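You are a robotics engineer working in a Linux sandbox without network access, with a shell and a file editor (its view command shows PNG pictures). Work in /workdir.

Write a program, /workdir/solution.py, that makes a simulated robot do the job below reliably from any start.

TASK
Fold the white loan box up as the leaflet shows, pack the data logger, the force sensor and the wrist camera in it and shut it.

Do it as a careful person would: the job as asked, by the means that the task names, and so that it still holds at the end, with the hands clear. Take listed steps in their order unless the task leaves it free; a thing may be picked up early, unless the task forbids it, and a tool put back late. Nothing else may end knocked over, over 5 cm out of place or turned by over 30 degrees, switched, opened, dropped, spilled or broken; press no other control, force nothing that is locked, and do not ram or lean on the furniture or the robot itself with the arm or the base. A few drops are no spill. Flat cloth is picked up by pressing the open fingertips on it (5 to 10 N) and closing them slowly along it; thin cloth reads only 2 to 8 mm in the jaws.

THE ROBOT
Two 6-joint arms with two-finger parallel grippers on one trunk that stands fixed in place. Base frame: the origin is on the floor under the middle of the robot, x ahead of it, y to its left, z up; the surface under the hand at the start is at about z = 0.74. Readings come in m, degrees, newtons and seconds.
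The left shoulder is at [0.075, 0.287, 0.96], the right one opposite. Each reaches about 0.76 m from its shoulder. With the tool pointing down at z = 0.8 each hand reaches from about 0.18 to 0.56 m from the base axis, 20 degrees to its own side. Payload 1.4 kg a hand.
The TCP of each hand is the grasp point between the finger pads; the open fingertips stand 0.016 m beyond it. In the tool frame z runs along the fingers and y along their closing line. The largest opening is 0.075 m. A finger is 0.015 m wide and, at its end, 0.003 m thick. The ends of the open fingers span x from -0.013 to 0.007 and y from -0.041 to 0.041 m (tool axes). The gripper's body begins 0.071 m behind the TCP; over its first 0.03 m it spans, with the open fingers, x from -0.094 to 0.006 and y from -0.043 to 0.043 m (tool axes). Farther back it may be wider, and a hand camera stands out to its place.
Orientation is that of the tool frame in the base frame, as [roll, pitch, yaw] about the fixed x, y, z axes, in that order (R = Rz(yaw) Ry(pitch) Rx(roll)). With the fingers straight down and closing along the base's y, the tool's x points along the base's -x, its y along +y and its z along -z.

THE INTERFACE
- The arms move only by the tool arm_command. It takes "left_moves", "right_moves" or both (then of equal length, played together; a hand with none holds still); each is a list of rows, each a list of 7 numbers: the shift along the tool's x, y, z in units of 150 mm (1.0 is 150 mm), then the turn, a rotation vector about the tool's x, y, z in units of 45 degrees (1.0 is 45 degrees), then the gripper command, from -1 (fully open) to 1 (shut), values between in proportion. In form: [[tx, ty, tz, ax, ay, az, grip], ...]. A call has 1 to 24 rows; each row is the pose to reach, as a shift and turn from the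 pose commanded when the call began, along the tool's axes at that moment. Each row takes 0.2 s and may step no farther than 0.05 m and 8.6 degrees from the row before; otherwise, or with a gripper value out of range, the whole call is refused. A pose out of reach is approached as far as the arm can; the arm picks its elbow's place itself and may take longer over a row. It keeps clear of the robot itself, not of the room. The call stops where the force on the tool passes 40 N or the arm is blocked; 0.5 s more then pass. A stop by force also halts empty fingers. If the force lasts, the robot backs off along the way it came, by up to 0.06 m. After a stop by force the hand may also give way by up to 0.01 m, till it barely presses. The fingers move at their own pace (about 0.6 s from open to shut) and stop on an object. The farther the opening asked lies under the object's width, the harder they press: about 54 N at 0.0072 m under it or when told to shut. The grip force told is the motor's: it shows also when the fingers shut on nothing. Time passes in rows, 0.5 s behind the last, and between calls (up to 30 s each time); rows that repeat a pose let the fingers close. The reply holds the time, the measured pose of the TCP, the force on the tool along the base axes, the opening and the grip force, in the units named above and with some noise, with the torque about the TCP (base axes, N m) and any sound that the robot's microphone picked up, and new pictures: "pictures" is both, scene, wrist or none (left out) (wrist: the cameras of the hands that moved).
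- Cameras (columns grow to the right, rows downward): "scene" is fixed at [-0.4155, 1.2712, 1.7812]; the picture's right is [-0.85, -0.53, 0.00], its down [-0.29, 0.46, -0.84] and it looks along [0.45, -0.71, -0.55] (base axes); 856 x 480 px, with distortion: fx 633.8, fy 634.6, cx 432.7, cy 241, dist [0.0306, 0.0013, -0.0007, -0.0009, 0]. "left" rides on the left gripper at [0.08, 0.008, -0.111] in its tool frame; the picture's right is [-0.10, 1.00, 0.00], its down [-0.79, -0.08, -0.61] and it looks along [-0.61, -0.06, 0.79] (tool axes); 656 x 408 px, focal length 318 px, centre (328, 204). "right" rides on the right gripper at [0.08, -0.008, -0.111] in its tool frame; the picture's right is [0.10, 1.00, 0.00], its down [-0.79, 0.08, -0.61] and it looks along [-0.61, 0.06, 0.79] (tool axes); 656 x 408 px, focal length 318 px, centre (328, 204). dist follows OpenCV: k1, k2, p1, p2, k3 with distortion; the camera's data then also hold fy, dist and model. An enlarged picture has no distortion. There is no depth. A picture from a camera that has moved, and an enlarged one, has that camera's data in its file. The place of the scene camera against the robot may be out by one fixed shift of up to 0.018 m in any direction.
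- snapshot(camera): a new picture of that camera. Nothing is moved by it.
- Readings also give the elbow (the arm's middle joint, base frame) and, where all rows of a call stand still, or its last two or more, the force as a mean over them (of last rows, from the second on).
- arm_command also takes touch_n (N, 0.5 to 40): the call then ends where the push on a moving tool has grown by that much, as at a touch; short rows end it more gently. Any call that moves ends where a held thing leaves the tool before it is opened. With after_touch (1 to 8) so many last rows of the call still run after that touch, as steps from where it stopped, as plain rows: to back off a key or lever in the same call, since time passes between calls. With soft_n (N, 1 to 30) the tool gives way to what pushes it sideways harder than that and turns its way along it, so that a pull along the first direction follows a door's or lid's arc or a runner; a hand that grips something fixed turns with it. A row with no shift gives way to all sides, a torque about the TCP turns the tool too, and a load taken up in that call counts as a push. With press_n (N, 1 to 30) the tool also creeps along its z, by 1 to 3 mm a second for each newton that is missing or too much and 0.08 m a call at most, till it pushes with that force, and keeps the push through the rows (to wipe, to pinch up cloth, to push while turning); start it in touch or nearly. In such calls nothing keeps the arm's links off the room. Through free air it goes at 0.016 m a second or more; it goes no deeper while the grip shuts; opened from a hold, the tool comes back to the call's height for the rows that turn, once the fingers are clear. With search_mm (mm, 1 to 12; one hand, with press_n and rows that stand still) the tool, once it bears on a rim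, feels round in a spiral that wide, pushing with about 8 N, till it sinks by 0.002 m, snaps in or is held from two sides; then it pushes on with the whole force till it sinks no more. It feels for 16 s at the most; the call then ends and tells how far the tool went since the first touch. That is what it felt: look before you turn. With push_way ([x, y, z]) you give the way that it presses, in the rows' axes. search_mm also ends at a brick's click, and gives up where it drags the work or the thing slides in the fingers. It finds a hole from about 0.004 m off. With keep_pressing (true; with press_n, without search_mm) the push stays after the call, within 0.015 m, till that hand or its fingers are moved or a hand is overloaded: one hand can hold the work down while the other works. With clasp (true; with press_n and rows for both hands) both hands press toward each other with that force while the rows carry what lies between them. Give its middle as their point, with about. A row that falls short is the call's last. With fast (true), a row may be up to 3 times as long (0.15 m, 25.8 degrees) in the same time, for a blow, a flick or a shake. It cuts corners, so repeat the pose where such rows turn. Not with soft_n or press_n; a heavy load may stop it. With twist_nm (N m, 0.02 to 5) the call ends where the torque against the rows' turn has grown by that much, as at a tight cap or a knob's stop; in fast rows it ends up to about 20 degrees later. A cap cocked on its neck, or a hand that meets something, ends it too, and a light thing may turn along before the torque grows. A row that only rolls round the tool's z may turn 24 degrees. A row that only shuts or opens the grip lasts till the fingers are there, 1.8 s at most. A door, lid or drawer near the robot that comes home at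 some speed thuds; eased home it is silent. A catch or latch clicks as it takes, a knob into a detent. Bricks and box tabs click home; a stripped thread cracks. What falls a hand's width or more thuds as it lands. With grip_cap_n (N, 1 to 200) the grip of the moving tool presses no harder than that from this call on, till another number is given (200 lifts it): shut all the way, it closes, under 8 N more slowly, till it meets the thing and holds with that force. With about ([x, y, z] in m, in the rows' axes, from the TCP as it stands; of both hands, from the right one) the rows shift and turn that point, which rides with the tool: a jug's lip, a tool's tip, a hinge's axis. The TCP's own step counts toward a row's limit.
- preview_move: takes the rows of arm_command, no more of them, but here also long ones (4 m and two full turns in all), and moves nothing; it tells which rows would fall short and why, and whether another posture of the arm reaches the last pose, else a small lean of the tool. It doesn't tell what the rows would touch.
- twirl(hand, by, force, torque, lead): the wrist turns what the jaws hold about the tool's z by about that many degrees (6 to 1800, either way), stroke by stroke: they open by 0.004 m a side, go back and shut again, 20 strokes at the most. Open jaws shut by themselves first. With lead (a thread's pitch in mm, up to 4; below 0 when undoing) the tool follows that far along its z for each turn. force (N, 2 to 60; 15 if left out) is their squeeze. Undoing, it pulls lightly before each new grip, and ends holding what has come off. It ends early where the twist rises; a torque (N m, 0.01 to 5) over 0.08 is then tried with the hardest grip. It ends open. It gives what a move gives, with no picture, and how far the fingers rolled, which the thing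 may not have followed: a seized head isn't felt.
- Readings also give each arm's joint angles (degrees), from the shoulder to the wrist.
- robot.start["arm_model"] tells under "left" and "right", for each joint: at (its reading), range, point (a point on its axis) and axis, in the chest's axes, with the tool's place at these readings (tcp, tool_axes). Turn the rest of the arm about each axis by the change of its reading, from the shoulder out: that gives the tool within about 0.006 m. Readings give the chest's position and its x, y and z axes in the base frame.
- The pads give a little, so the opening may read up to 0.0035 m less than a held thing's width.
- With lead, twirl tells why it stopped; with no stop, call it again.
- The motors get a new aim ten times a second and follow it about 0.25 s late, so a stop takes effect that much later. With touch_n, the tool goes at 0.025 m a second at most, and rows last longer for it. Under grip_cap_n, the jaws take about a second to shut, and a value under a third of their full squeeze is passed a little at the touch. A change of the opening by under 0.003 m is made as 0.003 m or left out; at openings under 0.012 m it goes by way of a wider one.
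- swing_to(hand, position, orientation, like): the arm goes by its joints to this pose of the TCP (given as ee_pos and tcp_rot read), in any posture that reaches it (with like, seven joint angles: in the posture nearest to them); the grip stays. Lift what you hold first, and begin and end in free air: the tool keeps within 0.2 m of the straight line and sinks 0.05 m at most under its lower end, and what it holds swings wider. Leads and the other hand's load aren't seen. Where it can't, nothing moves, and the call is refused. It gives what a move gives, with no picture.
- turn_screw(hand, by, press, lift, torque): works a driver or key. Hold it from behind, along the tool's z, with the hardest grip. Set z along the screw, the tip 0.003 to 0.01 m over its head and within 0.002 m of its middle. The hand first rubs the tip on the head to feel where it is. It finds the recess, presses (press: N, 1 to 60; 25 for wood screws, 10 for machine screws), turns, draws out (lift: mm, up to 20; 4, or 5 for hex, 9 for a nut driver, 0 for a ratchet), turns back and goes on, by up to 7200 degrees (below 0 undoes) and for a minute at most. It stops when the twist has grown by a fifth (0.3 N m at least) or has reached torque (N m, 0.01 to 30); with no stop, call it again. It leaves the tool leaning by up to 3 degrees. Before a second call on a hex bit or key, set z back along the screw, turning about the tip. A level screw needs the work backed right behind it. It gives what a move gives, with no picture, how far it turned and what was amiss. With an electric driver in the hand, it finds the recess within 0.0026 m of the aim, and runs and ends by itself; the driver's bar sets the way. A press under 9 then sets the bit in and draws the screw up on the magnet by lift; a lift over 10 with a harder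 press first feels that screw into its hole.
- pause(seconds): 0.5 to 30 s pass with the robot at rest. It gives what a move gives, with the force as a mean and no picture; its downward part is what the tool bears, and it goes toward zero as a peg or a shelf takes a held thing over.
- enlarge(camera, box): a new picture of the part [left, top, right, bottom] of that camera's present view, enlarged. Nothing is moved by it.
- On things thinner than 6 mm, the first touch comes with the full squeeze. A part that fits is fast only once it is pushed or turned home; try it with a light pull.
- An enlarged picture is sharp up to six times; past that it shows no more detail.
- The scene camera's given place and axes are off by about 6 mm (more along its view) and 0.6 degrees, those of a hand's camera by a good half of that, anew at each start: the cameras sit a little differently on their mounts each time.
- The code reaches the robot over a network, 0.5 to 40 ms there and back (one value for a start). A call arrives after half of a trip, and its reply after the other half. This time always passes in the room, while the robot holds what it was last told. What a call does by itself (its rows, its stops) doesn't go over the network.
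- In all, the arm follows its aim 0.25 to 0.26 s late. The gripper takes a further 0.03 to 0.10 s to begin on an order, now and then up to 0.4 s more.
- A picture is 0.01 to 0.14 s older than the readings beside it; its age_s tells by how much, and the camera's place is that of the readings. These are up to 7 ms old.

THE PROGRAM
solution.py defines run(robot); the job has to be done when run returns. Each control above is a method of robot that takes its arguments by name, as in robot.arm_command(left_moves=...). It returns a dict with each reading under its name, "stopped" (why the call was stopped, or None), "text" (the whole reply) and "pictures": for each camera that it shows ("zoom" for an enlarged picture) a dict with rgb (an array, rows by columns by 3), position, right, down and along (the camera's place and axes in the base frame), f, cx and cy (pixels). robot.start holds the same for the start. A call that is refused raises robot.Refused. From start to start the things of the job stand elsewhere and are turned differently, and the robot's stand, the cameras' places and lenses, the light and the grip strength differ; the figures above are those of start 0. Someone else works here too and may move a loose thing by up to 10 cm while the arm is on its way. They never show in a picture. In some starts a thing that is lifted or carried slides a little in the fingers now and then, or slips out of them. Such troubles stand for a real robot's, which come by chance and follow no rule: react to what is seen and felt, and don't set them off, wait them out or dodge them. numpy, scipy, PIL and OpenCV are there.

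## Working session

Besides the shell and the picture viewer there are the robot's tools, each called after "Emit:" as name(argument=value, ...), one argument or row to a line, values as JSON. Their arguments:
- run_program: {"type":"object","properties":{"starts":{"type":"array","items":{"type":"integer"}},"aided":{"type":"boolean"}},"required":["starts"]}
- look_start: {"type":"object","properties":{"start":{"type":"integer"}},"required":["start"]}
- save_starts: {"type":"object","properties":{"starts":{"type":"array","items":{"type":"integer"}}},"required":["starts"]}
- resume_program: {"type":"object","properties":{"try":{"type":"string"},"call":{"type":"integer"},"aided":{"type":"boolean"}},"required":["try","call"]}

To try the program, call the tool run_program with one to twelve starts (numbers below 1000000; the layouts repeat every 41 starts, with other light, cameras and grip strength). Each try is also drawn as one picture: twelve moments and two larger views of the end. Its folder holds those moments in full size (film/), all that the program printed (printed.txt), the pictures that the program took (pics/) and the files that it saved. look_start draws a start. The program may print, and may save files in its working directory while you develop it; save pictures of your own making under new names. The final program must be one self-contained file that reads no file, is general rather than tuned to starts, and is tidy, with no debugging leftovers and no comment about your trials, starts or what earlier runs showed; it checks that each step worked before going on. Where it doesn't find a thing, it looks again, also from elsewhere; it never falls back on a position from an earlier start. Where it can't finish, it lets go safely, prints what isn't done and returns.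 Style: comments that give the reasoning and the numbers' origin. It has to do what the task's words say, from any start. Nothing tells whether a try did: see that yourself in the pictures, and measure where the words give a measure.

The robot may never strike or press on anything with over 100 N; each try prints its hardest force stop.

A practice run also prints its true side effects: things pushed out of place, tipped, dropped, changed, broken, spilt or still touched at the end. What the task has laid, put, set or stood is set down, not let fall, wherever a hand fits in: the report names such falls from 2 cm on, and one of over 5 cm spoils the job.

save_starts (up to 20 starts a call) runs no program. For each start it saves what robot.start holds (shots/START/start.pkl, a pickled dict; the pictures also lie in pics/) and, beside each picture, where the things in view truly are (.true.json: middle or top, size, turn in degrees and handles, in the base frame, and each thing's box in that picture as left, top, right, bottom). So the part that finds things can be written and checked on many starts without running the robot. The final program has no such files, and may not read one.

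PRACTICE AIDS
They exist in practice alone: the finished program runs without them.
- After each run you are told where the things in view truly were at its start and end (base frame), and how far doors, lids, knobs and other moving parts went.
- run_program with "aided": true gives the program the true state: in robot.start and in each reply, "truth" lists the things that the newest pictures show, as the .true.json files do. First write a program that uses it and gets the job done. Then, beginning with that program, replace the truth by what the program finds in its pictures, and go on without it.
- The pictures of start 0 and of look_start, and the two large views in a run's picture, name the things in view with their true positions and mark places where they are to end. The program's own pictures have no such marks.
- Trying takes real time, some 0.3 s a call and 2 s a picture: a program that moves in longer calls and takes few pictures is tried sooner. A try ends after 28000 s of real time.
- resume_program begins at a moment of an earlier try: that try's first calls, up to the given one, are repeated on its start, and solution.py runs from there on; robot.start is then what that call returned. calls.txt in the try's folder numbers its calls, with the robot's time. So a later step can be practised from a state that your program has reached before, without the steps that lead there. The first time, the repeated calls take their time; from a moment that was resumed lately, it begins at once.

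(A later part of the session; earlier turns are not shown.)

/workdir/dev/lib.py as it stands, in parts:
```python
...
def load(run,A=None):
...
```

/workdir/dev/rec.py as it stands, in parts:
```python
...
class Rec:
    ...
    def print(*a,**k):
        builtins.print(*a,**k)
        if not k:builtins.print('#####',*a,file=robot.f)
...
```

```bash
cd /workdir; cat src/f_find.py; cat dev/mk.py dev/rec.py dev/tr.sh dev/lib.py dev/ed.py
```

```text
class Sighting:
    """The flat blank as one camera saw it: the target that the arms are calibrated on."""

    def __init__(self, view, guess):
        fit, camera = Fit([view], guess, {}, 25, 5, reaches=(14, 9, 5, 3)), view.camera()
        self.view, self.good = view, fit.hits > 45 and fit.agreement > 0.9
        self.seen = Frame(camera.local(fit.frame.origin), camera.R.T @ fit.frame.R)
        # Play in the gears moves the camera by 0.6 mm and 0.15 degrees, however sharp the picture is.
        lever = np.eye(6)
        lever[:3, 3:] = np.radians(np.cross(np.eye(3), fit.frame.origin - camera.origin).T)
        doubt = np.linalg.inv(fit.information) / 9 + lever @ np.diag(np.repeat([0.6, 0.15], 3) ** 2) @ lever.T
        self.weight = np.linalg.cholesky(np.linalg.inv(doubt)).T

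    def frame(self):
        camera = self.view.camera()
        return Frame(camera.world(self.seen.origin), camera.R @ self.seen.R)

    def miss(self, blank):
        frame = self.frame()
        return self.weight @ np.r_[frame.origin - blank.origin, np.degrees(logm(frame.R @ blank.R.T))]


# How far the entries of Arm.errors may be out. The wrist's joints carry most of the task's 2 to 6 degrees.
ERROR_SPREAD = np.r_[np.radians([1, 1, 1, 2.5, 2.5, 2.5]), [8] * 3, np.radians([0.6] * 3),
                     [3.5] * 3, np.radians([0.4] * 3)]


def calibrate(arms, surveys):
    """Make all sightings of each survey agree on one place; returns the blank's place in the last."""
    def misses(x):
        for arm, errors in zip(arms, x[:36].reshape(2, 18)):
            arm.calibrate(errors)
        blanks = [spot(*place) for place in places + x[36:].reshape(-1, 3)]
        return np.concatenate([seen.miss(blank) for survey, blank in zip(surveys, blanks) for seen in survey])

    places = np.array([(*survey[0].frame().origin[:2], survey[0].frame().yaw) for survey in surveys])
    x = np.r_[arms[0].errors, arms[1].errors, np.zeros(places.size)]
    for tolerance in (30, 3):
        x = adjust(misses, x, np.r_[ERROR_SPREAD, ERROR_SPREAD, [100] * places.size], tolerance)[0]
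    misses(x)
    return spot(*(places[-1] + x[-3:]))


# The three instruments less their rounded 4 mm, and after how many degrees each looks the same again.
ROUNDING = 4.0
ITEMS = {
    "data logger": (block(64, 36, 12), 180),
    "wrist camera": (block(34, 34, 13), 90),
    "force sensor": (np.array([(*22 * vec(*cs(a)), z) for a in range(0, 360, 15) for z in (0, 4)]), 15),
}
COMPASS = np.array(cs(np.arange(0, 360, 15)))


def outlines(mask):
    return cv2.findContours(mask, cv2.RETR_EXTERNAL, cv2.CHAIN_APPROX_SIMPLE)[0]


def blobs(view, name):
    """The logger is blue and the sensor's rim red. The camera is dark, but unlike a shadow not green."""
    red, green, blue = cv2.split(view.rgb)
    coloured = {"data logger": blue > 1.12 * green + 10, "force sensor": red > 1.15 * green + 10}
    if name in coloured:
        return outlines(np.uint8(coloured[name] * view.clear))
    table, found = np.average(view.rgb.reshape(-1, 3), 0, view.table.ravel() + 1e-6), []
    vivid = cv2.dilate(np.uint8(np.maximum(red, blue) > 1.5 * green + 20), np.ones((5, 5)))
    grey = np.uint8((green - red < 0.45 * (table[1] - table[0])) * view.clear) * (1 - vivid)
    for shade in (1.15, 0.65):  # glare can make it as light as the table, but so is shaded card around it
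        mask = grey * (green < shade * table[1])
        cv2.drawContours(mask, outlines(mask), -1, 1, -1)  # fills in its white label
        found += outlines(cv2.morphologyEx(mask, cv2.MORPH_OPEN, np.ones((3, 3))))
    return found


def find_item(view, name):
    """The best match for an instrument in a view: by how many mm its outline is off, and its place."""
    corners, period = ITEMS[name]
    whole = cv2.erode(view.clear, np.ones((5, 5)), borderValue=0)
    best = np.inf, None
    for contour in blobs(view, name):
        hull = cv2.convexHull(contour)[:, 0]
        middle = view.ground((hull.max(0) + hull.min(0)) / 2, 10)
        scale = view.camera().local(middle)[2] / view.focal
        if not 900 < cv2.contourArea(hull) * scale ** 2 < 9000 or scale > 2.5:
            continue

        def misses(x):
            outline = view.project(spot(*(middle[:2] + x[:2]), x[2]).world(corners + ROUNDING * Z))
            return ((outline @ COMPASS).max(0) - (hull @ COMPASS).max(0)) * scale + ROUNDING

        x = min((vec(0, 0, yaw) for yaw in range(0, period, 15)), key=lambda x: norm(misses(x)))
        x = adjust(misses, x, vec(50, 50, 500), 3)[0]
        error = np.hypot(misses(x).std(), misses(x).mean() / 2) + 1 - sample(whole, hull).min()
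        if error < best[0]:
            best = error, spot(*(middle[:2] + x[:2]), x[2])
    return best
# mk.py [first last [runglob pattern]] -> dev build of solution.py; pattern: resume just before the first call made in that function
import sys,glob,pickle
a=sys.argv[1:]+['0','99'][len(sys.argv)-1:];st={}
for d in sorted(glob.glob('/workdir/runs/'+a[2])) if len(a)>2 else ():
    log=pickle.load(open(d+'/log.pkl','rb'));off=log[0][1].get('offset',0)
    i=int(a[3])-off if a[3].isdigit() else next((i-1 for i,(n,r) in enumerate(log) if a[3] in r['where']),None)
    if i is None: continue
    state=log[min(i+1,len(log)-1)][1]['state']
    while 'clock' not in log[i][1]: i-=1
    st[log[i][1]['clock']]=(state,i+off+2);print(d.split('/')[-1],i+off)
open('/workdir/solution.py','w').write(''.join(open(f).read() for f in sorted(glob.glob('/workdir/src/*.py')))+'\nFIRST,LAST,STATES=%s,%s,%r\n'%(a[0],a[1],st)+open('/workdir/dev/rec.py').read())

# ---- development only: recorder
import pickle,traceback,builtins
np.set_printoptions(precision=1,suppress=True,linewidth=200)
class Rec:
    def __init__(s,robot): s.r=robot;s.start=robot.start;s.Refused=robot.Refused;s.log=[];s.T={};s.job=None;s.old={};s.f=open('trace.txt','w');s.add('start',robot.start,True)
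    def add(s,n,r,keep=False):
        s.T.update({t['name'].replace('white loan box','').strip():t for t in r.get('truth',[])})
        j=s.job;st=[f for f in traceback.extract_stack() if 'solution' in f.filename and f.name not in('run','f','add','play','wait','<module>','<genexpr>','<listcomp>')]
        s.log.append((n,dict(r,where=[f.name for f in st],state=j and state(j),pictures={c:{k:v for k,v in p.items() if keep or k!='rgb'} for c,p in (r.get('pictures') or {}).items()})))
        if not j or 'clock' not in r or n=='pause' and st[-1].name in('view','grip'): return
        t='%d t%.0f %s'%(len(s.log)-1+CALL,r['clock'],'/'.join(f.name for f in st[-2:]))
        for a in j.arms:
            if a.name+'_moves' in s.k and st[-1].name!='view':
                a.read(r);t+=' %s%s e%s F%s o%.1f'%(a.name[0],a.tip().round(),(a.tip()-a.goal()[0]).round() if not a.rows else '',(a.force@a.frame.R).round(),a.opening)
        if '' in s.T and j.box:
            b=s.T[''];t+=' |%s %.0f/%.0f '%(j.box.local(np.array(b['centre'])*1000-TABLE).round(),b['yaw']-j.box.yaw,b['tilt'])
        now={''.join(w[0] for w in n.split()):round(v['now']) for n,v in s.T.items() if 'now' in v}
        ch={k:v for k,v in now.items() if abs(v-s.old.get(k,0))>1};s.old.update(ch);t+=' '.join('%s=%d'%kv for kv in sorted(ch.items()))
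        if r.get('heard'):t+=' HEARD '+str(r['heard'])
        if r['stopped'] or 'out of reach' in r['text']:t+=' STOP '+str(r['stopped'])+str([l for l in r['text'].split('\n') if 'reach' in l])
        print(' '.join(t.replace('. ',' ').replace('.]',']').replace('-0 ','0 ').replace('-0]','0]').split()).replace('[ ','['),file=s.f,flush=True)
    def __getattr__(s,n):
        def f(**k): s.k=k;r=getattr(s.r,n)(**k);s.add(n,r);return r
        return f
    def save(s): pickle.dump(s.log,open('log.pkl','wb'))
def state(j):
    xy=lambda f:f and [float(v) for v in(*f.origin[:2],f.yaw)]
    return dict(box=xy(j.box),items={n:xy(f) for n,f in j.items.items()},arms=[(a.errors.tolist(),a.friction_scale.tolist()) for a in j.arms],
                plain=dict(folds={k:float(v) for k,v in j.folds.items()},inside=list(j.inside),clicks=j.clicks,**{k:getattr(j,k) and int(getattr(j,k)) for k in('near_edge','right_edge','leaflet')}))
def run(robot):
    global print,CALL
    STATE,CALL=STATES[min(STATES,key=lambda c:abs(c-robot.start['clock']))] if robot.start['clock']>5 else (None,0);robot.start['offset']=CALL
    if STATE: robot.start['pictures']={c:robot.snapshot(camera=c)['pictures'][c] for c in('left','right')}
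    robot=Rec(robot);job=robot.job=Folder(robot)
    def print(*a,**k):
        builtins.print(*a,**k)
        if not k:builtins.print('#####',*a,file=robot.f)
    init=Fit.__init__
    def fit(s,views,*a,**k):
        init(s,views,*a,**k)
        if s.given or len(views)>1:print('   fit',s.hits,s.against,*['%s:%d'%(n,v) for n,v in s.given.items() if job.folds.get(n)!=v],s.frame.origin.round(),'%.0f'%s.frame.yaw,*['%s=%.0f'%(''.join(w[0] for w in n.split()) if ' ' in n else n,v) for n,v in s.folds.items() if abs(v-s.given.get(n,0))>2],file=robot.f)
    Fit.__init__=fit
    if STATE:
        job.box=spot(*STATE['box']);job.items={n:spot(*v) for n,v in STATE['items'].items()};job.__dict__.update(STATE['plain']);job.views=[]
        for a,(e,f) in zip(job.arms,STATE['arms']):a.calibrate(np.array(e));a.friction_scale=np.array(f);a.gap=a.opening
    try: work(job,steps(job)[FIRST*bool(STATE):LAST])
    finally: robot.save()
# tr.sh run pattern count [skip-regex]
f=/workdir/runs/$1/trace.txt; n=$(grep -n -- "$2" $f | head -1 | cut -d: -f1); tail -n +$n $f | head -$3 | grep -v -- "${4:-zzzz}" | sed 's/ t[0-9]* [a-z_]*\// /' | cut -c1-${W:-200}
import glob,pickle,json,time,sys
for f in sorted(glob.glob('/workdir/src/*.py')): exec(compile(open(f).read(),f,'exec'))
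np.set_printoptions(precision=1,suppress=True,linewidth=200)
TRUE=[spot(o[0]*1000,o[1]*1000,np.degrees(y)) for o,y in (pickle.load(open('/workdir/dev/trueposes.pkl','rb'))[i] for i in range(41))]
def arms(): return [Arm(h,vec(60,y,220)) for h,y in(('left',300),('right',-300))]
def draw(v,frame,folds={},text=''):
    im=np.ascontiguousarray(np.uint8(v.rgb.clip(0,255))[...,::-1]);fr=panel_frames(frame,folds);k,n=v.silhouette(fr)
    if len(k):
        px=v.project(edge_points(fr,v.camera().origin)[k]);e,ok=v.find_edges(px,n,2)
        for p,o in zip(px,ok): cv2.circle(im,tuple(int(c) for c in (p*16).round()),28,(255,0,0) if o else (0,0,255),-1,cv2.LINE_AA,4)
    cv2.putText(im,text,(5,400),0,.9,(0,255,255),2);return im
def montage(ims,cols=4,w=400):
    ims=[cv2.resize(i,(w,w*i.shape[0]//i.shape[1]),interpolation=cv2.INTER_AREA) for i in ims];ims+=[0*ims[0]]*(-len(ims)%cols)
    cv2.imwrite('/tmp/m.png',np.vstack([np.hstack(ims[i:i+cols]) for i in range(0,len(ims),cols)]))
def load(run,A=None):
    "views of a run, with .n (call number), .truth"
    d=glob.glob('/workdir/runs/'+run)[0];log=pickle.load(open(d+'/log.pkl','rb'));A=A or arms();V=[];T={}
    files=[f for f in sorted(glob.glob(d+'/pics/*.png'),key=lambda f:int(f.split('/')[-1].split('_')[0])) if '/000_' not in f]
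    for n,r in log:
        T=dict(T,**{t['name'].replace('white loan box','').strip():t for t in r.get('truth',[])})
        if 'left_ee_pos' in r:
            for a in A:a.read(r)
        for c,p in sorted(r['pictures'].items()):
            k=0
            if 'rgb' not in p: f=files.pop(0);p['rgb']=cv2.imread(f)[...,::-1];k=int(f.split('/')[-1].split('_')[0])
            if c in('left','right'): v=View(A[c=='right'],p);v.n=k;v.truth=T;v.opening=v.arm.opening;v.where=r.get('where',[]);v.state=r.get('state');V.append(v)
    return A,V
def bench(A,V):
    b=Bench.__new__(Bench);b.arms=A;b.left,b.right=A;b.surveys=[];b.views=V
    f=Sighting(V[0],search(V[:1],spot(420,160),{},230,180)).frame();b.box=spot(*f.origin[:2],f.yaw);return b
def bgr(v): return np.ascontiguousarray(np.uint8(v.rgb.clip(0,255))[...,::-1])
def crop(v,c,half,size): return cv2.resize(cv2.getRectSubPix(bgr(v),(2*half,2*half),tuple(map(float,c))),(size,size),interpolation=cv2.INTER_CUBIC)
def use(v,A):
    for a,(e,f) in zip(A,v.state['arms']):a.calibrate(np.array(e))
def truebox(v):
    t=v.truth[''];f=spot(t['centre'][0]*1000,t['centre'][1]*1000,t['yaw'])
    m={'front wall':'front','wall top':'top','inner wall':'inner','back wall':'back','lid flap':'flap'}
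    return f,{m.get(n,n.replace('right','far').replace('left','near').replace('lid wing','wing')):t['now'] for n,t in v.truth.items() if 'now' in t}
def pairs(V): return [(a,b) for a,b in zip(V,V[1:]) if 'locate' in a.where and a.arm.side>0]
def ed(p,*pairs):
    import glob
    p=glob.glob('/workdir/src/'+p+'_*')[0] if len(p)==1 else '/workdir/'+p;s=open(p).read()
    for a,b in zip(pairs[::2],pairs[1::2]):
        assert s.count(a)==1,(s.count(a),a);s=s.replace(a,b)
    open(p,'w').write(s)
```

```bash
cd /workdir; for r in 7 4 3 19 38; do echo == $r; cat runs/066_start$r/printed.txt | cut -c1-200 | head -30; ls runs/066_start$r; done
```

```text
== 7
Could not roll the front wall: the box does not slide into place
Could not pack the instruments: only these are seen in their places: ['data logger', 'force sensor']
Could not pack the instruments: the wrist camera cannot be got at
Could not pack the instruments: the wrist camera cannot be got at
Could not pack the instruments: the wrist camera cannot be got at
Could not pack the instruments: the wrist camera cannot be got at
Could not pack the instruments: the wrist camera cannot be got at
Could not pack the instruments: the wrist camera cannot be got at
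Could not pack the instruments: the wrist camera cannot be got at
Not done: pack the instruments, shut the box
calls.txt
film
film.png
log.pkl
pics
printed.txt
solution.py
trace.txt
== 4
Could not roll the front wall: the front wall is not in the jaws, which read 2.1 mm
Could not roll the front wall: the box is not seen in the shape that it should have
Not done: roll the front wall, fold the wings, fold the flap, stand the back wall up, pack the instruments, shut the box
calls.txt
film
film.png
log.pkl
pics
printed.txt
solution.py
trace.txt
== 3
Not done: fold the sides, fold the ears, roll the front wall, fold the wings, fold the flap, stand the back wall up, pack the instruments, shut the box
calls.txt
film
film.png
log.pkl
pics
printed.txt
solution.py
trace.txt
== 19
Could not lay the box straight: the box does not slide into place
Could not lay the box straight: the box does not slide into place
Could not fold the sides: the box does not slide into place
Could not fold the sides: the box does not slide into place
Could not fold the sides: the box does not slide into place
Could not fold the sides: the box does not slide into place
Could not fold the sides: the box does not slide into place
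Could not fold the sides: the box does not slide into place
Could not fold the sides: the box does not slide into place
Could not fold the sides: the box does not slide into place
Not done: fold the sides, fold the ears, roll the front wall, fold the wings, fold the flap, stand the back wall up, pack the instruments, shut the box
calls.txt
film
film.png
log.pkl
pics
printed.txt
solution.py
trace.txt
== 38
Could not fold the sides: a move fell short
Could not fold the sides: a move fell short
Could not fold the sides: a move fell short
Could not fold the sides: a move fell short
Could not fold the sides: a move fell short
Could not fold the sides: a move fell short
Could not fold the sides: a move fell short
Could not fold the sides: a move fell short
Not done: fold the sides, fold the ears, roll the front wall, fold the wings, fold the flap, stand the back wall up, pack the instruments, shut the box
calls.txt
film
film.png
log.pkl
pics
printed.txt
solution.py
trace.txt
```

```bash
cd /workdir; W=170 dev/tr.sh 066_start19 'drag' 60 'view'
```

```text
71 drag l[332 195 1] e[-2 0 -1] F[0 0 10] o0.0 r[416 -10 1] e[-2 -2 -1] F[0 0 11] o0.0 |[-2 -3 1] 0/0
72 drag l[373 220 1] e[-38 3 0] F[-6 0 9] o0.0 r[347 5 2] e[21 -7 1] F[5 -1 8] o0.0 |[1 -8 2] -20/0
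73 drag l[396 220 1] e[-41 6 0] F[-6 0 11] o0.0 r[328 12 2] e[17 -4 1] F[5 0 7] o0.0 |[-2 -8 1] -28/0
74 drag l[397 219 60] e[2 -1 0] F[0 0 -2] o0.0 r[333 15 61] e[5 2 1] F[0 2 -2] o0.0 |[-3 -8 2] -28/0
75 look_at_box l[309 299 201] e[-1 -1 1] F[2 0 0] o75.0 r[312 -198 202] e[2 2 2] F[2 1 1] o75.0 |[-3 -8 2] -28/0
   fit 27 107 [378. 157.   0.] 153
   fit 260 0 [393. 136.   0.] 134
80 drag l[320 211 1] e[-2 1 -1] F[0 0 12] o0.0 r[404 6 1] e[-3 -1 -1] F[0 -1 9] o0.0 |[1 -2 1] 0/0
81 drag l[374 219 1] e[-36 2 0] F[-7 1 10] o0.0 r[344 7 2] e[18 -5 1] F[5 0 7] o0.0 |[-13 0 1] -21/0
82 drag l[395 219 1] e[-40 3 0] F[-7 0 11] o0.0 r[327 12 2] e[15 -4 1] F[4 0 6] o0.0 |[-19 0 1] -28/0
83 drag l[397 218 59] e[1 -1 -1] F[0 -1 0] o0.0 r[334 14 62] e[6 2 2] F[-1 0 -2] o0.0 |[-20 1 2] -28/0
84 look_at_box l[305 299 199] e[-5 -1 -1] F[1 0 1] o74.8 r[311 -200 200] e[1 0 0] F[2 0 1] o74.9 |[-20 1 2] -28/0
   fit 33 84 [386. 114.   0.] 124
   fit 269 0 [406. 119.   0.] 105
89 drag l[324 211 1] e[-1 2 -1] F[1 0 11] o0.0 r[407 6 1] e[-3 -1 -1] F[0 -1 10] o0.0 |[2 -1 2] 1/0
90 drag l[371 219 1] e[-39 1 0] F[-6 1 9] o0.0 r[342 6 2] e[17 -6 1] F[6 -1 8] o0.0 |[-12 4 1] -21/0
91 drag l[395 219 1] e[-43 1 0] F[-8 0 10] o0.0 r[328 11 2] e[16 -5 1] F[5 0 6] o0.0 |[-18 3 1] -29/0
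92 drag l[398 217 60] e[4 -2 0] F[0 -1 -1] o0.0 r[332 10 62] e[4 -1 2] F[0 -1 -2] o0.0 |[-18 3 2] -29/0
93 look_at_box l[305 298 198] e[-5 -2 -2] F[0 0 1] o74.8 r[311 -200 200] e[1 0 0] F[1 0 1] o74.9 |[-18 3 2] -29/0
   fit 31 74 [396.  95.   0.] 98
   fit 262 0 [407.  98.   0.] 76
98 drag l[324 211 1] e[-2 1 -1] F[2 1 12] o0.0 r[407 3 0] e[-4 -3 -2] F[1 0 13] o0.0 |[3 0 1] -0/0
99 drag l[370 220 1] e[-40 2 0] F[-7 2 11] o0.0 r[340 4 2] e[16 -6 2] F[6 -1 7] o0.0 |[-12 10 1] -21/0
100 drag l[393 219 1] e[-45 3 0] F[-8 0 11] o0.0 r[324 9 2] e[11 -5 1] F[5 1 6] o0.0 |[-17 8 1] -29/0
101 drag l[396 218 61] e[3 -1 1] F[-1 0 -2] o0.0 r[327 9 62] e[3 -1 2] F[0 0 0] o0.0 |[-17 8 2] -29/0
102 look_at_box l[307 301 203] e[-3 1 3] F[1 0 1] o75.0 r[310 -201 200] e[0 -1 0] F[2 0 1] o74.6 |[-17 8 2] -29/0
   fit 41 58 [382.  88.  -0.] 70
   fit 280 0 [395.  80.  -0.] 47
107 drag l[320 211 1] e[-3 2 -1] F[0 1 11] o0.0 r[405 5 1] e[-3 -1 -1] F[1 0 12] o0.0 |[3 2 1] -0/0
108 drag l[369 221 1] e[-41 2 0] F[-6 2 10] o0.0 r[343 7 2] e[18 -5 2] F[4 0 7] o0.0 |[-7 5 2] -18/0
109 drag l[392 220 1] e[-46 3 0] F[-8 -1 10] o0.0 r[327 12 2] e[14 -4 1] F[4 0 4] o0.0 |[-10 3 1] -25/0
110 drag l[396 219 60] e[4 -1 0] F[0 1 -2] o0.0 r[330 12 61] e[4 -1 1] F[0 0 -1] o0.0 |[-10 3 2] -25/0
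111 look_at_box l[306 300 200] e[-4 0 0] F[2 0 2] o75.0 r[310 -199 200] e[0 1 0] F[0 2 1] o75.0 |[-10 3 2] -25/0
   fit 36 75 [376.  82.   0.] 44
   fit 322 0 [385.  71.  -0.] 22
116 drag l[328 212 1] e[-2 2 -1] F[-1 0 11] o0.0 r[425 -38 1] e[-3 -2 -1] F[-1 -1 11] o0.0 |[1 4 1] 0/0
117 drag l[341 222 1] e[-27 -4 0] F[-5 -1 9] o0.0 r[387 -40 2] e[20 2 1] F[6 1 7] o0.0 |[-6 8 2] -7/0
118 drag l[351 226 1] e[-36 -4 0] F[-6 -2 11] o0.0 r[372 -41 2] e[20 2 1] F[5 2 6] o0.0 |[-8 10 2] -11/0
119 drag l[355 224 60] e[4 -1 0] F[0 0 -2] o0.0 r[379 -38 62] e[6 3 2] F[0 1 -1] o0.0 |[-8 10 2] -11/0
120 look_at_box l[308 303 200] e[-2 3 0] F[1 0 0] o75.0 r[312 -200 201] e[2 0 1] F[2 0 1] o74.9 |[-8 10 2] -11/0
   fit 331 0 [373.  73.  -0.] 11
125 drag l[342 220 1] e[-2 0 -1] F[1 1 11] o0.0 r[392 -41 1] e[-3 -1 -1] F[-1 0 10] o0.0 |[1 4 1] -0/0
126 drag l[344 223 1] e[-23 -2 0] F[-6 -2 10] o0.0 r[389 -40 2] e[22 1 1] F[6 0 7] o0.0 |[1 4 1] -0/0
127 drag l[352 226 1] e[-32 -1 0] F[-6 -1 9] o0.0 r[373 -41 2] e[22 1 1] F[5 1 7] o0.0 |[-2 6 2] -4/0
128 drag l[356 223 60] e[4 -2 0] F[-1 0 -1] o0.0 r[378 -40 62] e[5 1 2] F[-1 -1 -2] o0.0 |[-2 6 2] -4/0
129 look_at_box l[308 301 200] e[-2 1 0] F[2 -1 1] o75.0 r[310 -200 201] e[0 0 1] F[2 1 0] o75.0 |[-2 6 2] -4/0
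   fit 329 0 [370.  74.  -0.] 7
134 drag l[350 223 1] e[-1 0 -1] F[1 0 11] o0.0 r[381 -42 1] e[-3 -2 -1] F[1 1 12] o0.0 |[1 4 1] -0/0
135 drag l[351 225 1] e[-17 0 0] F[-4 0 10] o0.0 r[379 -41 2] e[11 1 1] F[4 0 7] o0.0 |[1 4 2] -0/0
136 drag l[352 225 1] e[-29 0 0] F[-6 -1 10] o0.0 r[378 -41 2] e[19 2 1] F[4 2 6] o0.0 |[1 4 2] -0/0
137 drag l[355 223 60] e[3 -2 0] F[-1 1 -1] o0.0 r[382 -40 61] e[4 1 1] F[0 -1 -1] o0.0 |[1 4 2] -0/0
138 look_at_box l[308 299 200] e[-2 -1 0] F[2 0 1] o75.0 r[312 -200 201] e[2 0 1] F[1 1 1] o74.9 |[1 4 2] -0/0
   fit 331 0 [370.  74.  -0.] 7
143 drag l[350 223 1] e[-2 0 -1] F[1 1 10] o0.0 r[381 -42 1] e[-3 -2 -1] F[-1 0 11] o0.0 |[1 4 1] -0/0
144 drag l[351 225 1] e[-17 0 0] F[-4 0 10] o0.0 r[380 -42 2] e[13 0 1] F[4 1 6] o0.0 |[1 4 1] -0/0
145 drag l[352 225 1] e[-29 0 0] F[-5 0 10] o0.0 r[378 -42 2] e[20 1 2] F[4 0 7] o0.0 |[1 4 2] -0/0
146 drag l[355 223 60] e[3 -2 0] F[0 0 -1] o0.0 r[384 -40 62] e[6 2 2] F[1 0 -1] o0.0 |[1 4 2] -0/0
##### Could not lay the box straight: the box does not slide into place
147 regain |[1 4 2] -0/0
148 regain |[1 4 2] -0/0
```

```bash
cd /workdir; grep -m2 STOP runs/066_start38/trace.txt | cut -c1-600; W=200 dev/tr.sh 066_start38 'start_far_side' 8 'view'
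```

```text
186 t263 fold_side/start_far_side l[-101 50 64] e[6 8 50] F[1 1 1] o75.0 |[-2 -1 2] -1/0 STOP None["left hand out of reach, approached as far as the arm can: row 9 (row 9: the arm would meet the robot's body; short by 0.011 m and 2.0 degrees)"]
244 t353 fold_side/start_far_side l[-105 53 63] e[1 11 49] F[0 0 1] o75.0 |[-2 -2 2] -1/0 STOP None["left hand out of reach, approached as far as the arm can: row 9 (row 9: the arm would meet the robot's body; short by 0.01 m and 2.0 degrees)"]
185 start_far_side r[108 -58 1] e[-7 -3 -1] F[-3 -3 22] o0.0 |[-2 -1 2] -1/0
186 start_far_side l[-101 50 64] e[6 8 50] F[1 1 1] o75.0 |[-2 -1 2] -1/0 STOP None["left hand out of reach, approached as far as the arm can: row 9 (row 9: the arm would meet the robot's body; short 
##### Could not fold the sides: a move fell short
187 regain |[-2 -1 2] -1/0
188 regain |[-2 -1 2] -1/0
189 release l[232 128 66] e[-4 4 -6] F[0 0 -3] o75.0 |[-2 -1 2] -1/0
190 let_go l[237 184 79] e[1 -1 -1] F[2 -1 0] o75.0 |[-2 -1 2] -1/0
191 release r[455 33 8] e[4 3 -2] F[1 1 0] o29.9 |[-7 1 2] -2/0
```

```bash
cd /workdir; python3 - <<'E'
import pickle
for r in (38,3,19,7,4):
    log=pickle.load(open(f'runs/066_start{r}/log.pkl','rb'))
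    s=log[-1][1]['state'];print(r,{k:s['plain'][k] for k in('near_edge','right_edge','leaflet')},[ [round(v) for v in x['state']['box']] for n,x in log if 'start_far_side' in x['where']][:1], log[-1][1].get('clock'))
E
W=170 dev/tr.sh 066_start3 'start_far_side' 75 'view\|drag\|look_at'
```

```text
38 {'near_edge': 150, 'right_edge': -440, 'leaflet': 500} [[325, 89, 5]] 949.4
3 {'near_edge': 300, 'right_edge': -505, 'leaflet': 695} [[379, 67, 3]] 652.9
19 {'near_edge': 170, 'right_edge': -555, 'leaflet': 615} [[369, 75, 7]] 1530.8
7 {'near_edge': 260, 'right_edge': -445, 'leaflet': 695} [[377, 79, 4]] 1998.6
4 {'near_edge': 165, 'right_edge': -550, 'leaflet': 695} [[366, 60, 1]] 823.5
181 start_far_side r[111 -58 0] e[-4 -3 -2] F[0 -1 21] o0.0 |[7 8 2] 1/0
182 start_far_side l[-110 47 13] e[-4 5 -1] F[1 1 1] o75.0 |[7 8 2] 1/0
183 start_far_side l[-107 44 2] e[-1 2 0] F[-1 -1 2] o75.0 |[7 8 2] 1/0
184 bear l[-113 50 -2] e[-6 6 -4] F[0 0 2] o75.0 |[7 8 2] 1/0
185 bear l[-97 46 1] e[16 -4 3] F[-1 1 0] o75.0 |[7 8 2] 1/0
186 bear l[-95 46 2] e[2 0 1] F[-3 0 -1] o75.0 |[7 8 2] 1/0
187 bear l[-95 46 2] e[1 0 0] F[-4 0 -1] o75.0 |[7 9 2] 1/0
188 bear l[-94 46 2] e[1 0 0] F[-5 0 -2] o75.0 |[7 9 2] 1/0
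189 bear l[-94 46 2] e[0 0 0] F[-5 2 -2] o75.0 |[7 9 2] 1/0
190 bear l[-101 52 -4] e[-7 6 -6] F[-1 -1 3] o75.0 |[7 9 2] 1/0
191 bear l[-95 52 -3] e[6 0 1] F[-2 0 1] o75.0 |[7 9 2] 1/0
192 start_far_side l[-16 49 158] e[-10 7 -3] F[-8 1 2] o75.0 |[38 9 70] 2/49 bw=12 fw=3 ls=6 rfe=2 rs=48
193 start_far_side |[38 9 70] 2/49
194 start_far_side l[-66 38 42] e[24 -4 4] F[1 0 0] o75.0 r[118 -56 62] e[3 -1 2] F[0 1 0] o0.0 |[22 9 2] 0/0 bw=0 fw=0 ls=1 rs=19
   fit 205 0 [394.  69.  -1.] 3 fs=17
   fit 207 0 far side:0 [394.  69.  -0.] 3 fs=17
   fit 203 0 far side:52 [394.  69.  -1.] 2 fs=19
   fit 129 26 far side:82 [394.  69.  -1.] 2 fs=73
   fit 207 0 [394.  69.  -1.] 3 fs=17
200 raise_side r[-31 -53 0] e[-6 -3 -2] F[1 0 21] o0.0 |[5 9 1] 0/0
201 raise_side l[102 50 6] e[-3 0 0] F[0 1 1] o75.0 |[5 9 1] 0/0
202 raise_side l[93 50 7] e[-5 0 1] F[6 0 0] o72.2 r[-28 -53 0] e[-3 -3 -2] F[-3 -1 22] o0.0 |[5 9 1] 0/0
203 insist l[91 50 16] e[-4 0 -1] F[7 -1 0] o65.6 |[4 9 1] 1/0 rs=34
204 insist l[87 52 23] e[-3 2 -3] F[7 0 -1] o55.2 |[3 9 1] 2/0 rs=46
205 insist l[82 54 30] e[-1 4 -2] F[7 -1 -1] o41.8 |[1 11 1] 2/0 rs=61
206 grip l[80 53 35] e[-7 3 0] F[0 0 0] o2.1 |[2 11 2] 2/0 rs=89
208 raise_side l[82 53 35] e[2 0 0] F[0 0 0] o2.0 r[-25 -49 30] e[0 1 0] F[0 0 0] o0.0 |[2 11 2] 2/0
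209 raise_side r[0 -203 76] e[0 -3 -4] F[1 0 -1] o0.0 |[1 11 2] 2/0
210 overfold l[54 54 22] e[-2 1 -1] F[-1 0 6] o2.1 |[0 13 3] 1/1 rbe=-3 rfe=-3 rs=139
211 overfold |[0 13 2] 1/1 rbe=-8 rfe=-7
212 release l[89 52 36] e[7 -1 0] F[-2 0 1] o2.0 |[8 8 2] 2/0 rbe=-1 rfe=-1 rs=90
213 release l[81 54 34] e[-2 0 -1] F[-3 1 1] o40.0 |[4 8 2] 1/0 rs=82
   fit 183 2 [393.  69.  -1.] 4
   fit 150 30 far side:0 [393.  68.  -1.] 4 fs=11
   fit 147 29 far side:20 [393.  68.  -1.] 4 fs=13
   fit 186 2 far side:52 [393.  69.  -1.] 4 fs=80
   fit 184 2 [393.  69.  -1.] 4
   fit 183 2 near side:0 [393.  69.  -1.] 4
   fit 183 2 near side:20 [393.  69.  -1.] 4
   fit 178 2 near side:52 [393.  68.  -1.] 4
   fit 173 7 near side:82 [393.  69.  -1.] 4 ns=84
   fit 183 2 [393.  68.  -1.] 4
   fit 187 2 [421.  59.  -0.] 2
   fit 192 2 [421.  58.  -0.] 2
   fit 206 2 [421.  59.  -0.] 2
246 start_near_side r[-114 -57 2] e[-2 -2 0] F[-1 0 18] o0.0 |[6 9 2] 1/0
247 grip l[85 52 29] e[-5 2 -3] F[0 0 1] o45.2 |[6 9 2] 1/0
248 grip l[87 50 29] e[1 0 -3] F[5 -1 0] o2.0 |[6 9 2] 1/0 ls=-1 rs=90
250 start_near_side l[-26 58 150] e[-3 8 -15] F[4 -1 -3] o2.1 |[-51 19 70] 2/49 lfe=5 rfe=-6 rs=97
251 start_near_side |[-51 19 73] 1/50 bw=-2 rfe=-4
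252 start_near_side l[60 49 98] e[0 -1 -2] F[-2 0 0] o2.0 |[-4 7 42] 1/21 lfe=2 rfe=-1 rs=94
253 start_near_side r[-111 -53 59] e[1 2 -1] F[-1 0 -1] o0.0 |[-5 12 42] 1/21
254 release l[92 48 30] e[5 -2 1] F[-2 0 1] o2.0 |[11 5 3] 1/1 rs=91
255 release l[86 50 28] e[-2 -1 -1] F[-3 0 2] o40.0 |[8 5 2] 0/0 bw=0 rs=82
   fit 203 1 [424.  56.  -1.] 2 ns=4
   fit 206 1 near side:0 [424.  55.  -0.] 2
   fit 189 7 near side:52 [423.  55.  -0.] 2
```

View /workdir/runs/066_start38/film.png

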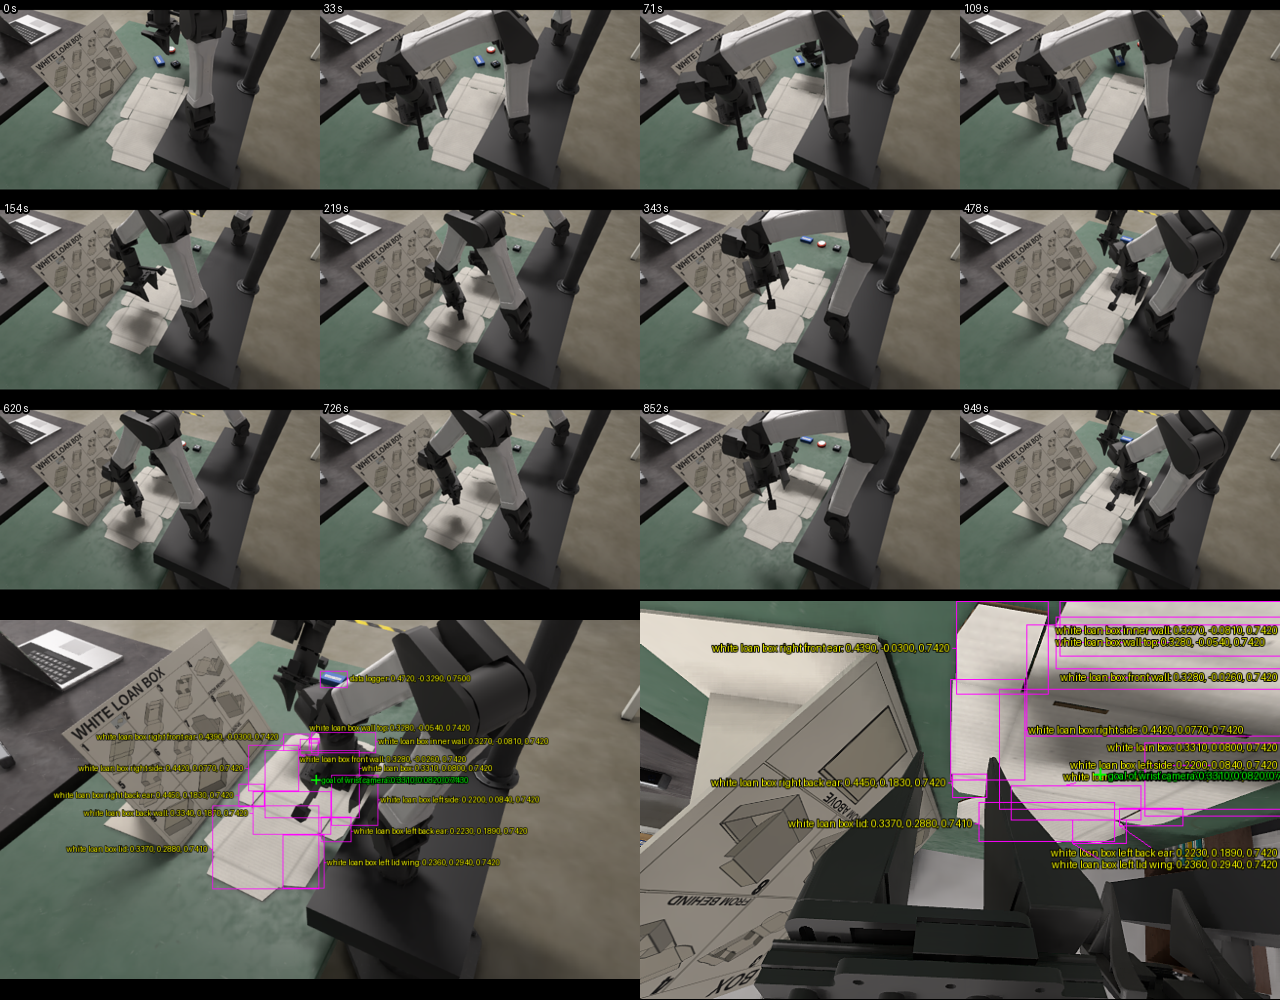

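```bash
cd /workdir; W=190 dev/tr.sh 066_start4 'raise_front' 120 'view\|drag\|look_at\|fit'
```

```text
277 raise_front l[87 47 63] e[0 1 -3] F[1 0 -1] o2.1 |[8 2 33] 1/9 rs=80
278 raise_front r[-2 -163 11] e[-2 0 1] F[1 -1 1] o0.0 |[7 1 34] 1/10
279 raise_front l[81 47 17] e[-6 1 -4] F[0 0 16] o2.1 |[4 4 4] 1/2 fw=8 iw=3 rs=90 wt=4
280 swing_front l[82 46 17] e[-6 1 -4] F[1 2 18] o2.1 r[3 -144 64] e[3 3 4] F[-1 -2 -4] o0.0 |[4 4 5] 1/2 fw=37 iw=7 wt=8
281 swing_front l[81 46 17] e[-6 0 -4] F[-1 3 16] o2.1 r[-3 -76 90] e[-3 2 1] F[-1 -2 1] o0.0 |[3 4 1] -0/0 fw=88 lfe=89 rfe=89 rs=88
282 raise_front |[3 4 1] -0/0 wt=6
283 swing_front l[81 47 17] e[-6 1 -4] F[0 1 17] o2.1 r[-4 -161 38] e[-4 -1 -3] F[-1 1 1] o0.0 |[3 4 1] -0/0 fw=50 iw=1 lfe=86 rfe=86 wt=1
284 release l[83 45 19] e[-4 0 -2] F[-1 2 4] o2.1 r[0 -216 58] e[0 -1 -2] F[0 1 -2] o0.0 |[4 4 1] 1/0
285 release l[83 46 20] e[-4 0 -1] F[0 0 0] o40.1 |[4 4 2] 1/0 rs=83
291 grip l[85 49 18] e[-7 1 -4] F[-1 0 2] o45.0 |[7 2 2] 1/0
292 grip l[85 49 17] e[-3 1 -5] F[3 0 0] o2.1 |[5 1 2] 1/0 rs=89
294 roll_front l[83 50 14] e[-2 2 -3] F[2 0 14] o2.1 r[-2 -215 67] e[-2 0 -3] F[0 0 0] o0.0 |[5 1 1] 1/0
295 swing_front l[83 49 14] e[-2 0 -3] F[0 1 12] o2.1 r[-3 -99 74] e[-3 1 1] F[-2 -2 1] o45.4 |[5 1 1] 1/0 fw=87 iw=3 lfe=89 rfe=89 wt=3
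296 insist l[82 47 15] e[-2 -1 -3] F[1 3 11] o2.1 r[-4 -71 78] e[-4 12 9] F[-2 -4 3] o45.4 |[4 1 1] 1/0 fw=91 iw=13 lfe=92 wt=18
297 insist l[82 48 15] e[-2 -1 -3] F[2 1 11] o2.1 r[-4 -62 69] e[-4 7 10] F[-3 -5 9] o45.2 |[4 1 1] 1/0 lfe=94 rfe=95 wt=32
298 insist l[83 48 15] e[-2 -1 -3] F[1 1 11] o2.1 r[-4 -57 64] e[-4 8 18] F[-2 -7 17] o48.8 |[5 1 1] 1/0 lfe=98 rfe=111 wt=44
299 insist l[83 48 15] e[-2 -1 -3] F[1 3 12] o2.1 r[-5 -58 63] e[-5 8 17] F[-2 -7 21] o48.8 |[5 1 1] 1/0
300 insist l[83 48 15] e[-2 -1 -3] F[0 4 12] o2.1 r[-5 -58 62] e[-5 8 16] F[-2 -8 21] o48.8 |[5 1 1] 1/0 iw=11
301 insist l[83 48 15] e[-2 -1 -3] F[1 2 12] o2.1 r[-3 -57 55] e[-3 9 20] F[-3 -6 18] o40.7 |[5 1 1] 1/0 iw=20 rfe=113 wt=54
302 insist l[83 48 15] e[-2 -1 -3] F[1 1 12] o2.1 r[-4 -57 54] e[-4 9 19] F[-2 -5 23] o40.7 |[5 1 1] 1/0 wt=56
303 insist l[83 48 15] e[-2 -1 -3] F[1 3 11] o2.1 r[-4 -57 54] e[-4 9 19] F[-3 -5 25] o40.7 |[5 1 1] 1/0 iw=18
304 roll_front r[-3 -63 49] e[-3 9 37] F[-3 -4 27] o28.1 |[5 2 1] 1/0 iw=31 ls=84 rfe=106 wt=60
305 roll_front |[5 2 1] 1/0 iw=27 rfe=104 wt=64
306 roll_front l[83 51 14] e[-2 3 -4] F[1 0 14] o2.1 r[0 -72 52] e[0 6 40] F[-2 -1 15] o8.2 |[5 2 1] 1/0 iw=20 ls=86 rfe=98 wt=70
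307 roll_front |[5 2 1] 1/0 wt=72
308 release l[84 48 16] e[0 0 -1] F[-1 1 2] o2.1 |[5 2 1] 1/0 iw=18
309 release l[84 48 16] e[0 0 -1] F[0 0 1] o40.1 |[5 2 1] 1/0
310 click_tabs l[-59 238 201] e[1 -1 1] F[1 0 1] o75.0 |[5 2 1] 1/0
311 click_tabs r[-1 -73 53] e[-1 17 1] F[-1 0 8] o7.2 |[5 2 1] 1/0 fw=89 iw=21 lfe=95 rfe=90 wt=75
312 click_tabs |[5 2 2] 1/0 fw=83 lfe=89 rs=87 wt=79
313 click_tabs r[-1 -78 54] e[-1 19 2] F[-2 0 9] o7.2 |[5 2 2] 1/0
314 click_tabs |[5 2 2] 1/0 fw=49 lfe=85 ls=82 rfe=85 rs=83 wt=83
315 release r[-1 -78 51] e[-1 -6 -1] F[3 2 -1] o7.2 |[5 42 2] -0/0 fw=52 iw=13 wt=47
316 release r[-1 -75 50] e[-1 -3 -2] F[2 3 -1] o40.3 |[5 60 2] -0/0
322 grip r[2 -82 11] e[2 -4 -1] F[0 0 1] o39.5 |[5 18 2] 0/0 fw=41
323 grip r[4 -67 25] e[4 11 13] F[1 0 9] o2.1 |[7 16 2] 0/0 fw=87 iw=-2 lfe=89 rfe=89 wt=3
##### Could not roll the front wall: the front wall is not in the jaws, which read 2.1 mm
325 regain |[7 16 2] 0/0
326 regain |[7 16 2] 0/0
327 release l[306 299 203] e[-2 0 -5] F[-1 0 -1] o75.0 |[7 16 2] 0/0
328 let_go l[308 360 206] e[1 0 -2] F[-2 -1 -1] o75.0 |[7 16 2] 0/0
329 release r[374 52 28] e[1 0 -5] F[1 0 0] o32.1 |[7 25 2] 1/0 fw=59 iw=4 lfe=86 rfe=85 wt=20
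330 let_go r[374 -8 78] e[0 -1 -2] F[2 2 0] o32.1 |[10 21 2] 2/0 fw=44
##### Could not roll the front wall: the box is not seen in the shape that it should have
350 regain |[3 14 2] -1/0
351 regain |[3 14 2] -1/0
352 release l[307 397 202] e[-2 -1 -4] F[-1 -2 -1] o75.0 |[3 14 2] -1/0
353 let_go l[307 397 202] e[-2 -1 -4] F[0 -1 -2] o75.0 |[3 14 2] -1/0
354 release r[307 -301 201] e[-2 0 -4] F[-2 0 0] o75.0 |[3 14 2] -1/0
355 let_go r[307 -301 201] e[-2 0 -4] F[0 2 -1] o75.0 |[3 14 2] -1/0
370 grip l[87 48 20] e[-5 0 -2] F[-1 0 1] o45.4 |[7 2 2] 1/0
371 grip l[84 49 18] e[-4 1 -4] F[3 -1 0] o2.1 |[4 2 2] 1/0 rs=89
373 raise_front l[83 50 60] e[0 2 -3] F[0 0 -1] o2.1 |[3 1 33] 1/9 rs=80
374 raise_front r[-1 -163 10] e[-1 0 0] F[0 0 2] o0.0 |[2 1 34] 1/9
375 raise_front l[77 52 14] e[-6 4 -4] F[-1 3 17] o2.1 |[-1 5 1] 1/0 rs=88
376 swing_front l[77 52 14] e[-6 3 -4] F[0 3 17] o2.1 r[1 -140 70] e[1 7 9] F[0 -1 -2] o0.0 |[-1 5 1] 1/0 fw=36 iw=5 wt=24
377 swing_front l[77 51 14] e[-6 3 -4] F[0 2 18] o2.1 r[-2 -73 94] e[-2 5 4] F[-2 -2 1] o0.0 |[-1 4 1] 1/0 fw=68 iw=11 rfe=87 wt=42
378 raise_front |[-1 4 1] 1/0
379 swing_front l[77 52 14] e[-6 3 -4] F[0 2 18] o2.1 r[0 -163 42] e[0 -3 0] F[0 -3 3] o0.0 |[-1 4 1] 1/0 fw=0 rfe=85
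380 release l[79 50 16] e[-5 2 -2] F[-1 2 7] o2.1 r[1 -216 58] e[1 -1 -2] F[0 1 -2] o0.0 |[-1 4 1] 1/0 fw=16 iw=6 wt=25
381 release l[79 51 17] e[-5 3 -1] F[0 -1 0] o40.1 |[0 4 2] 1/0 rs=83
```

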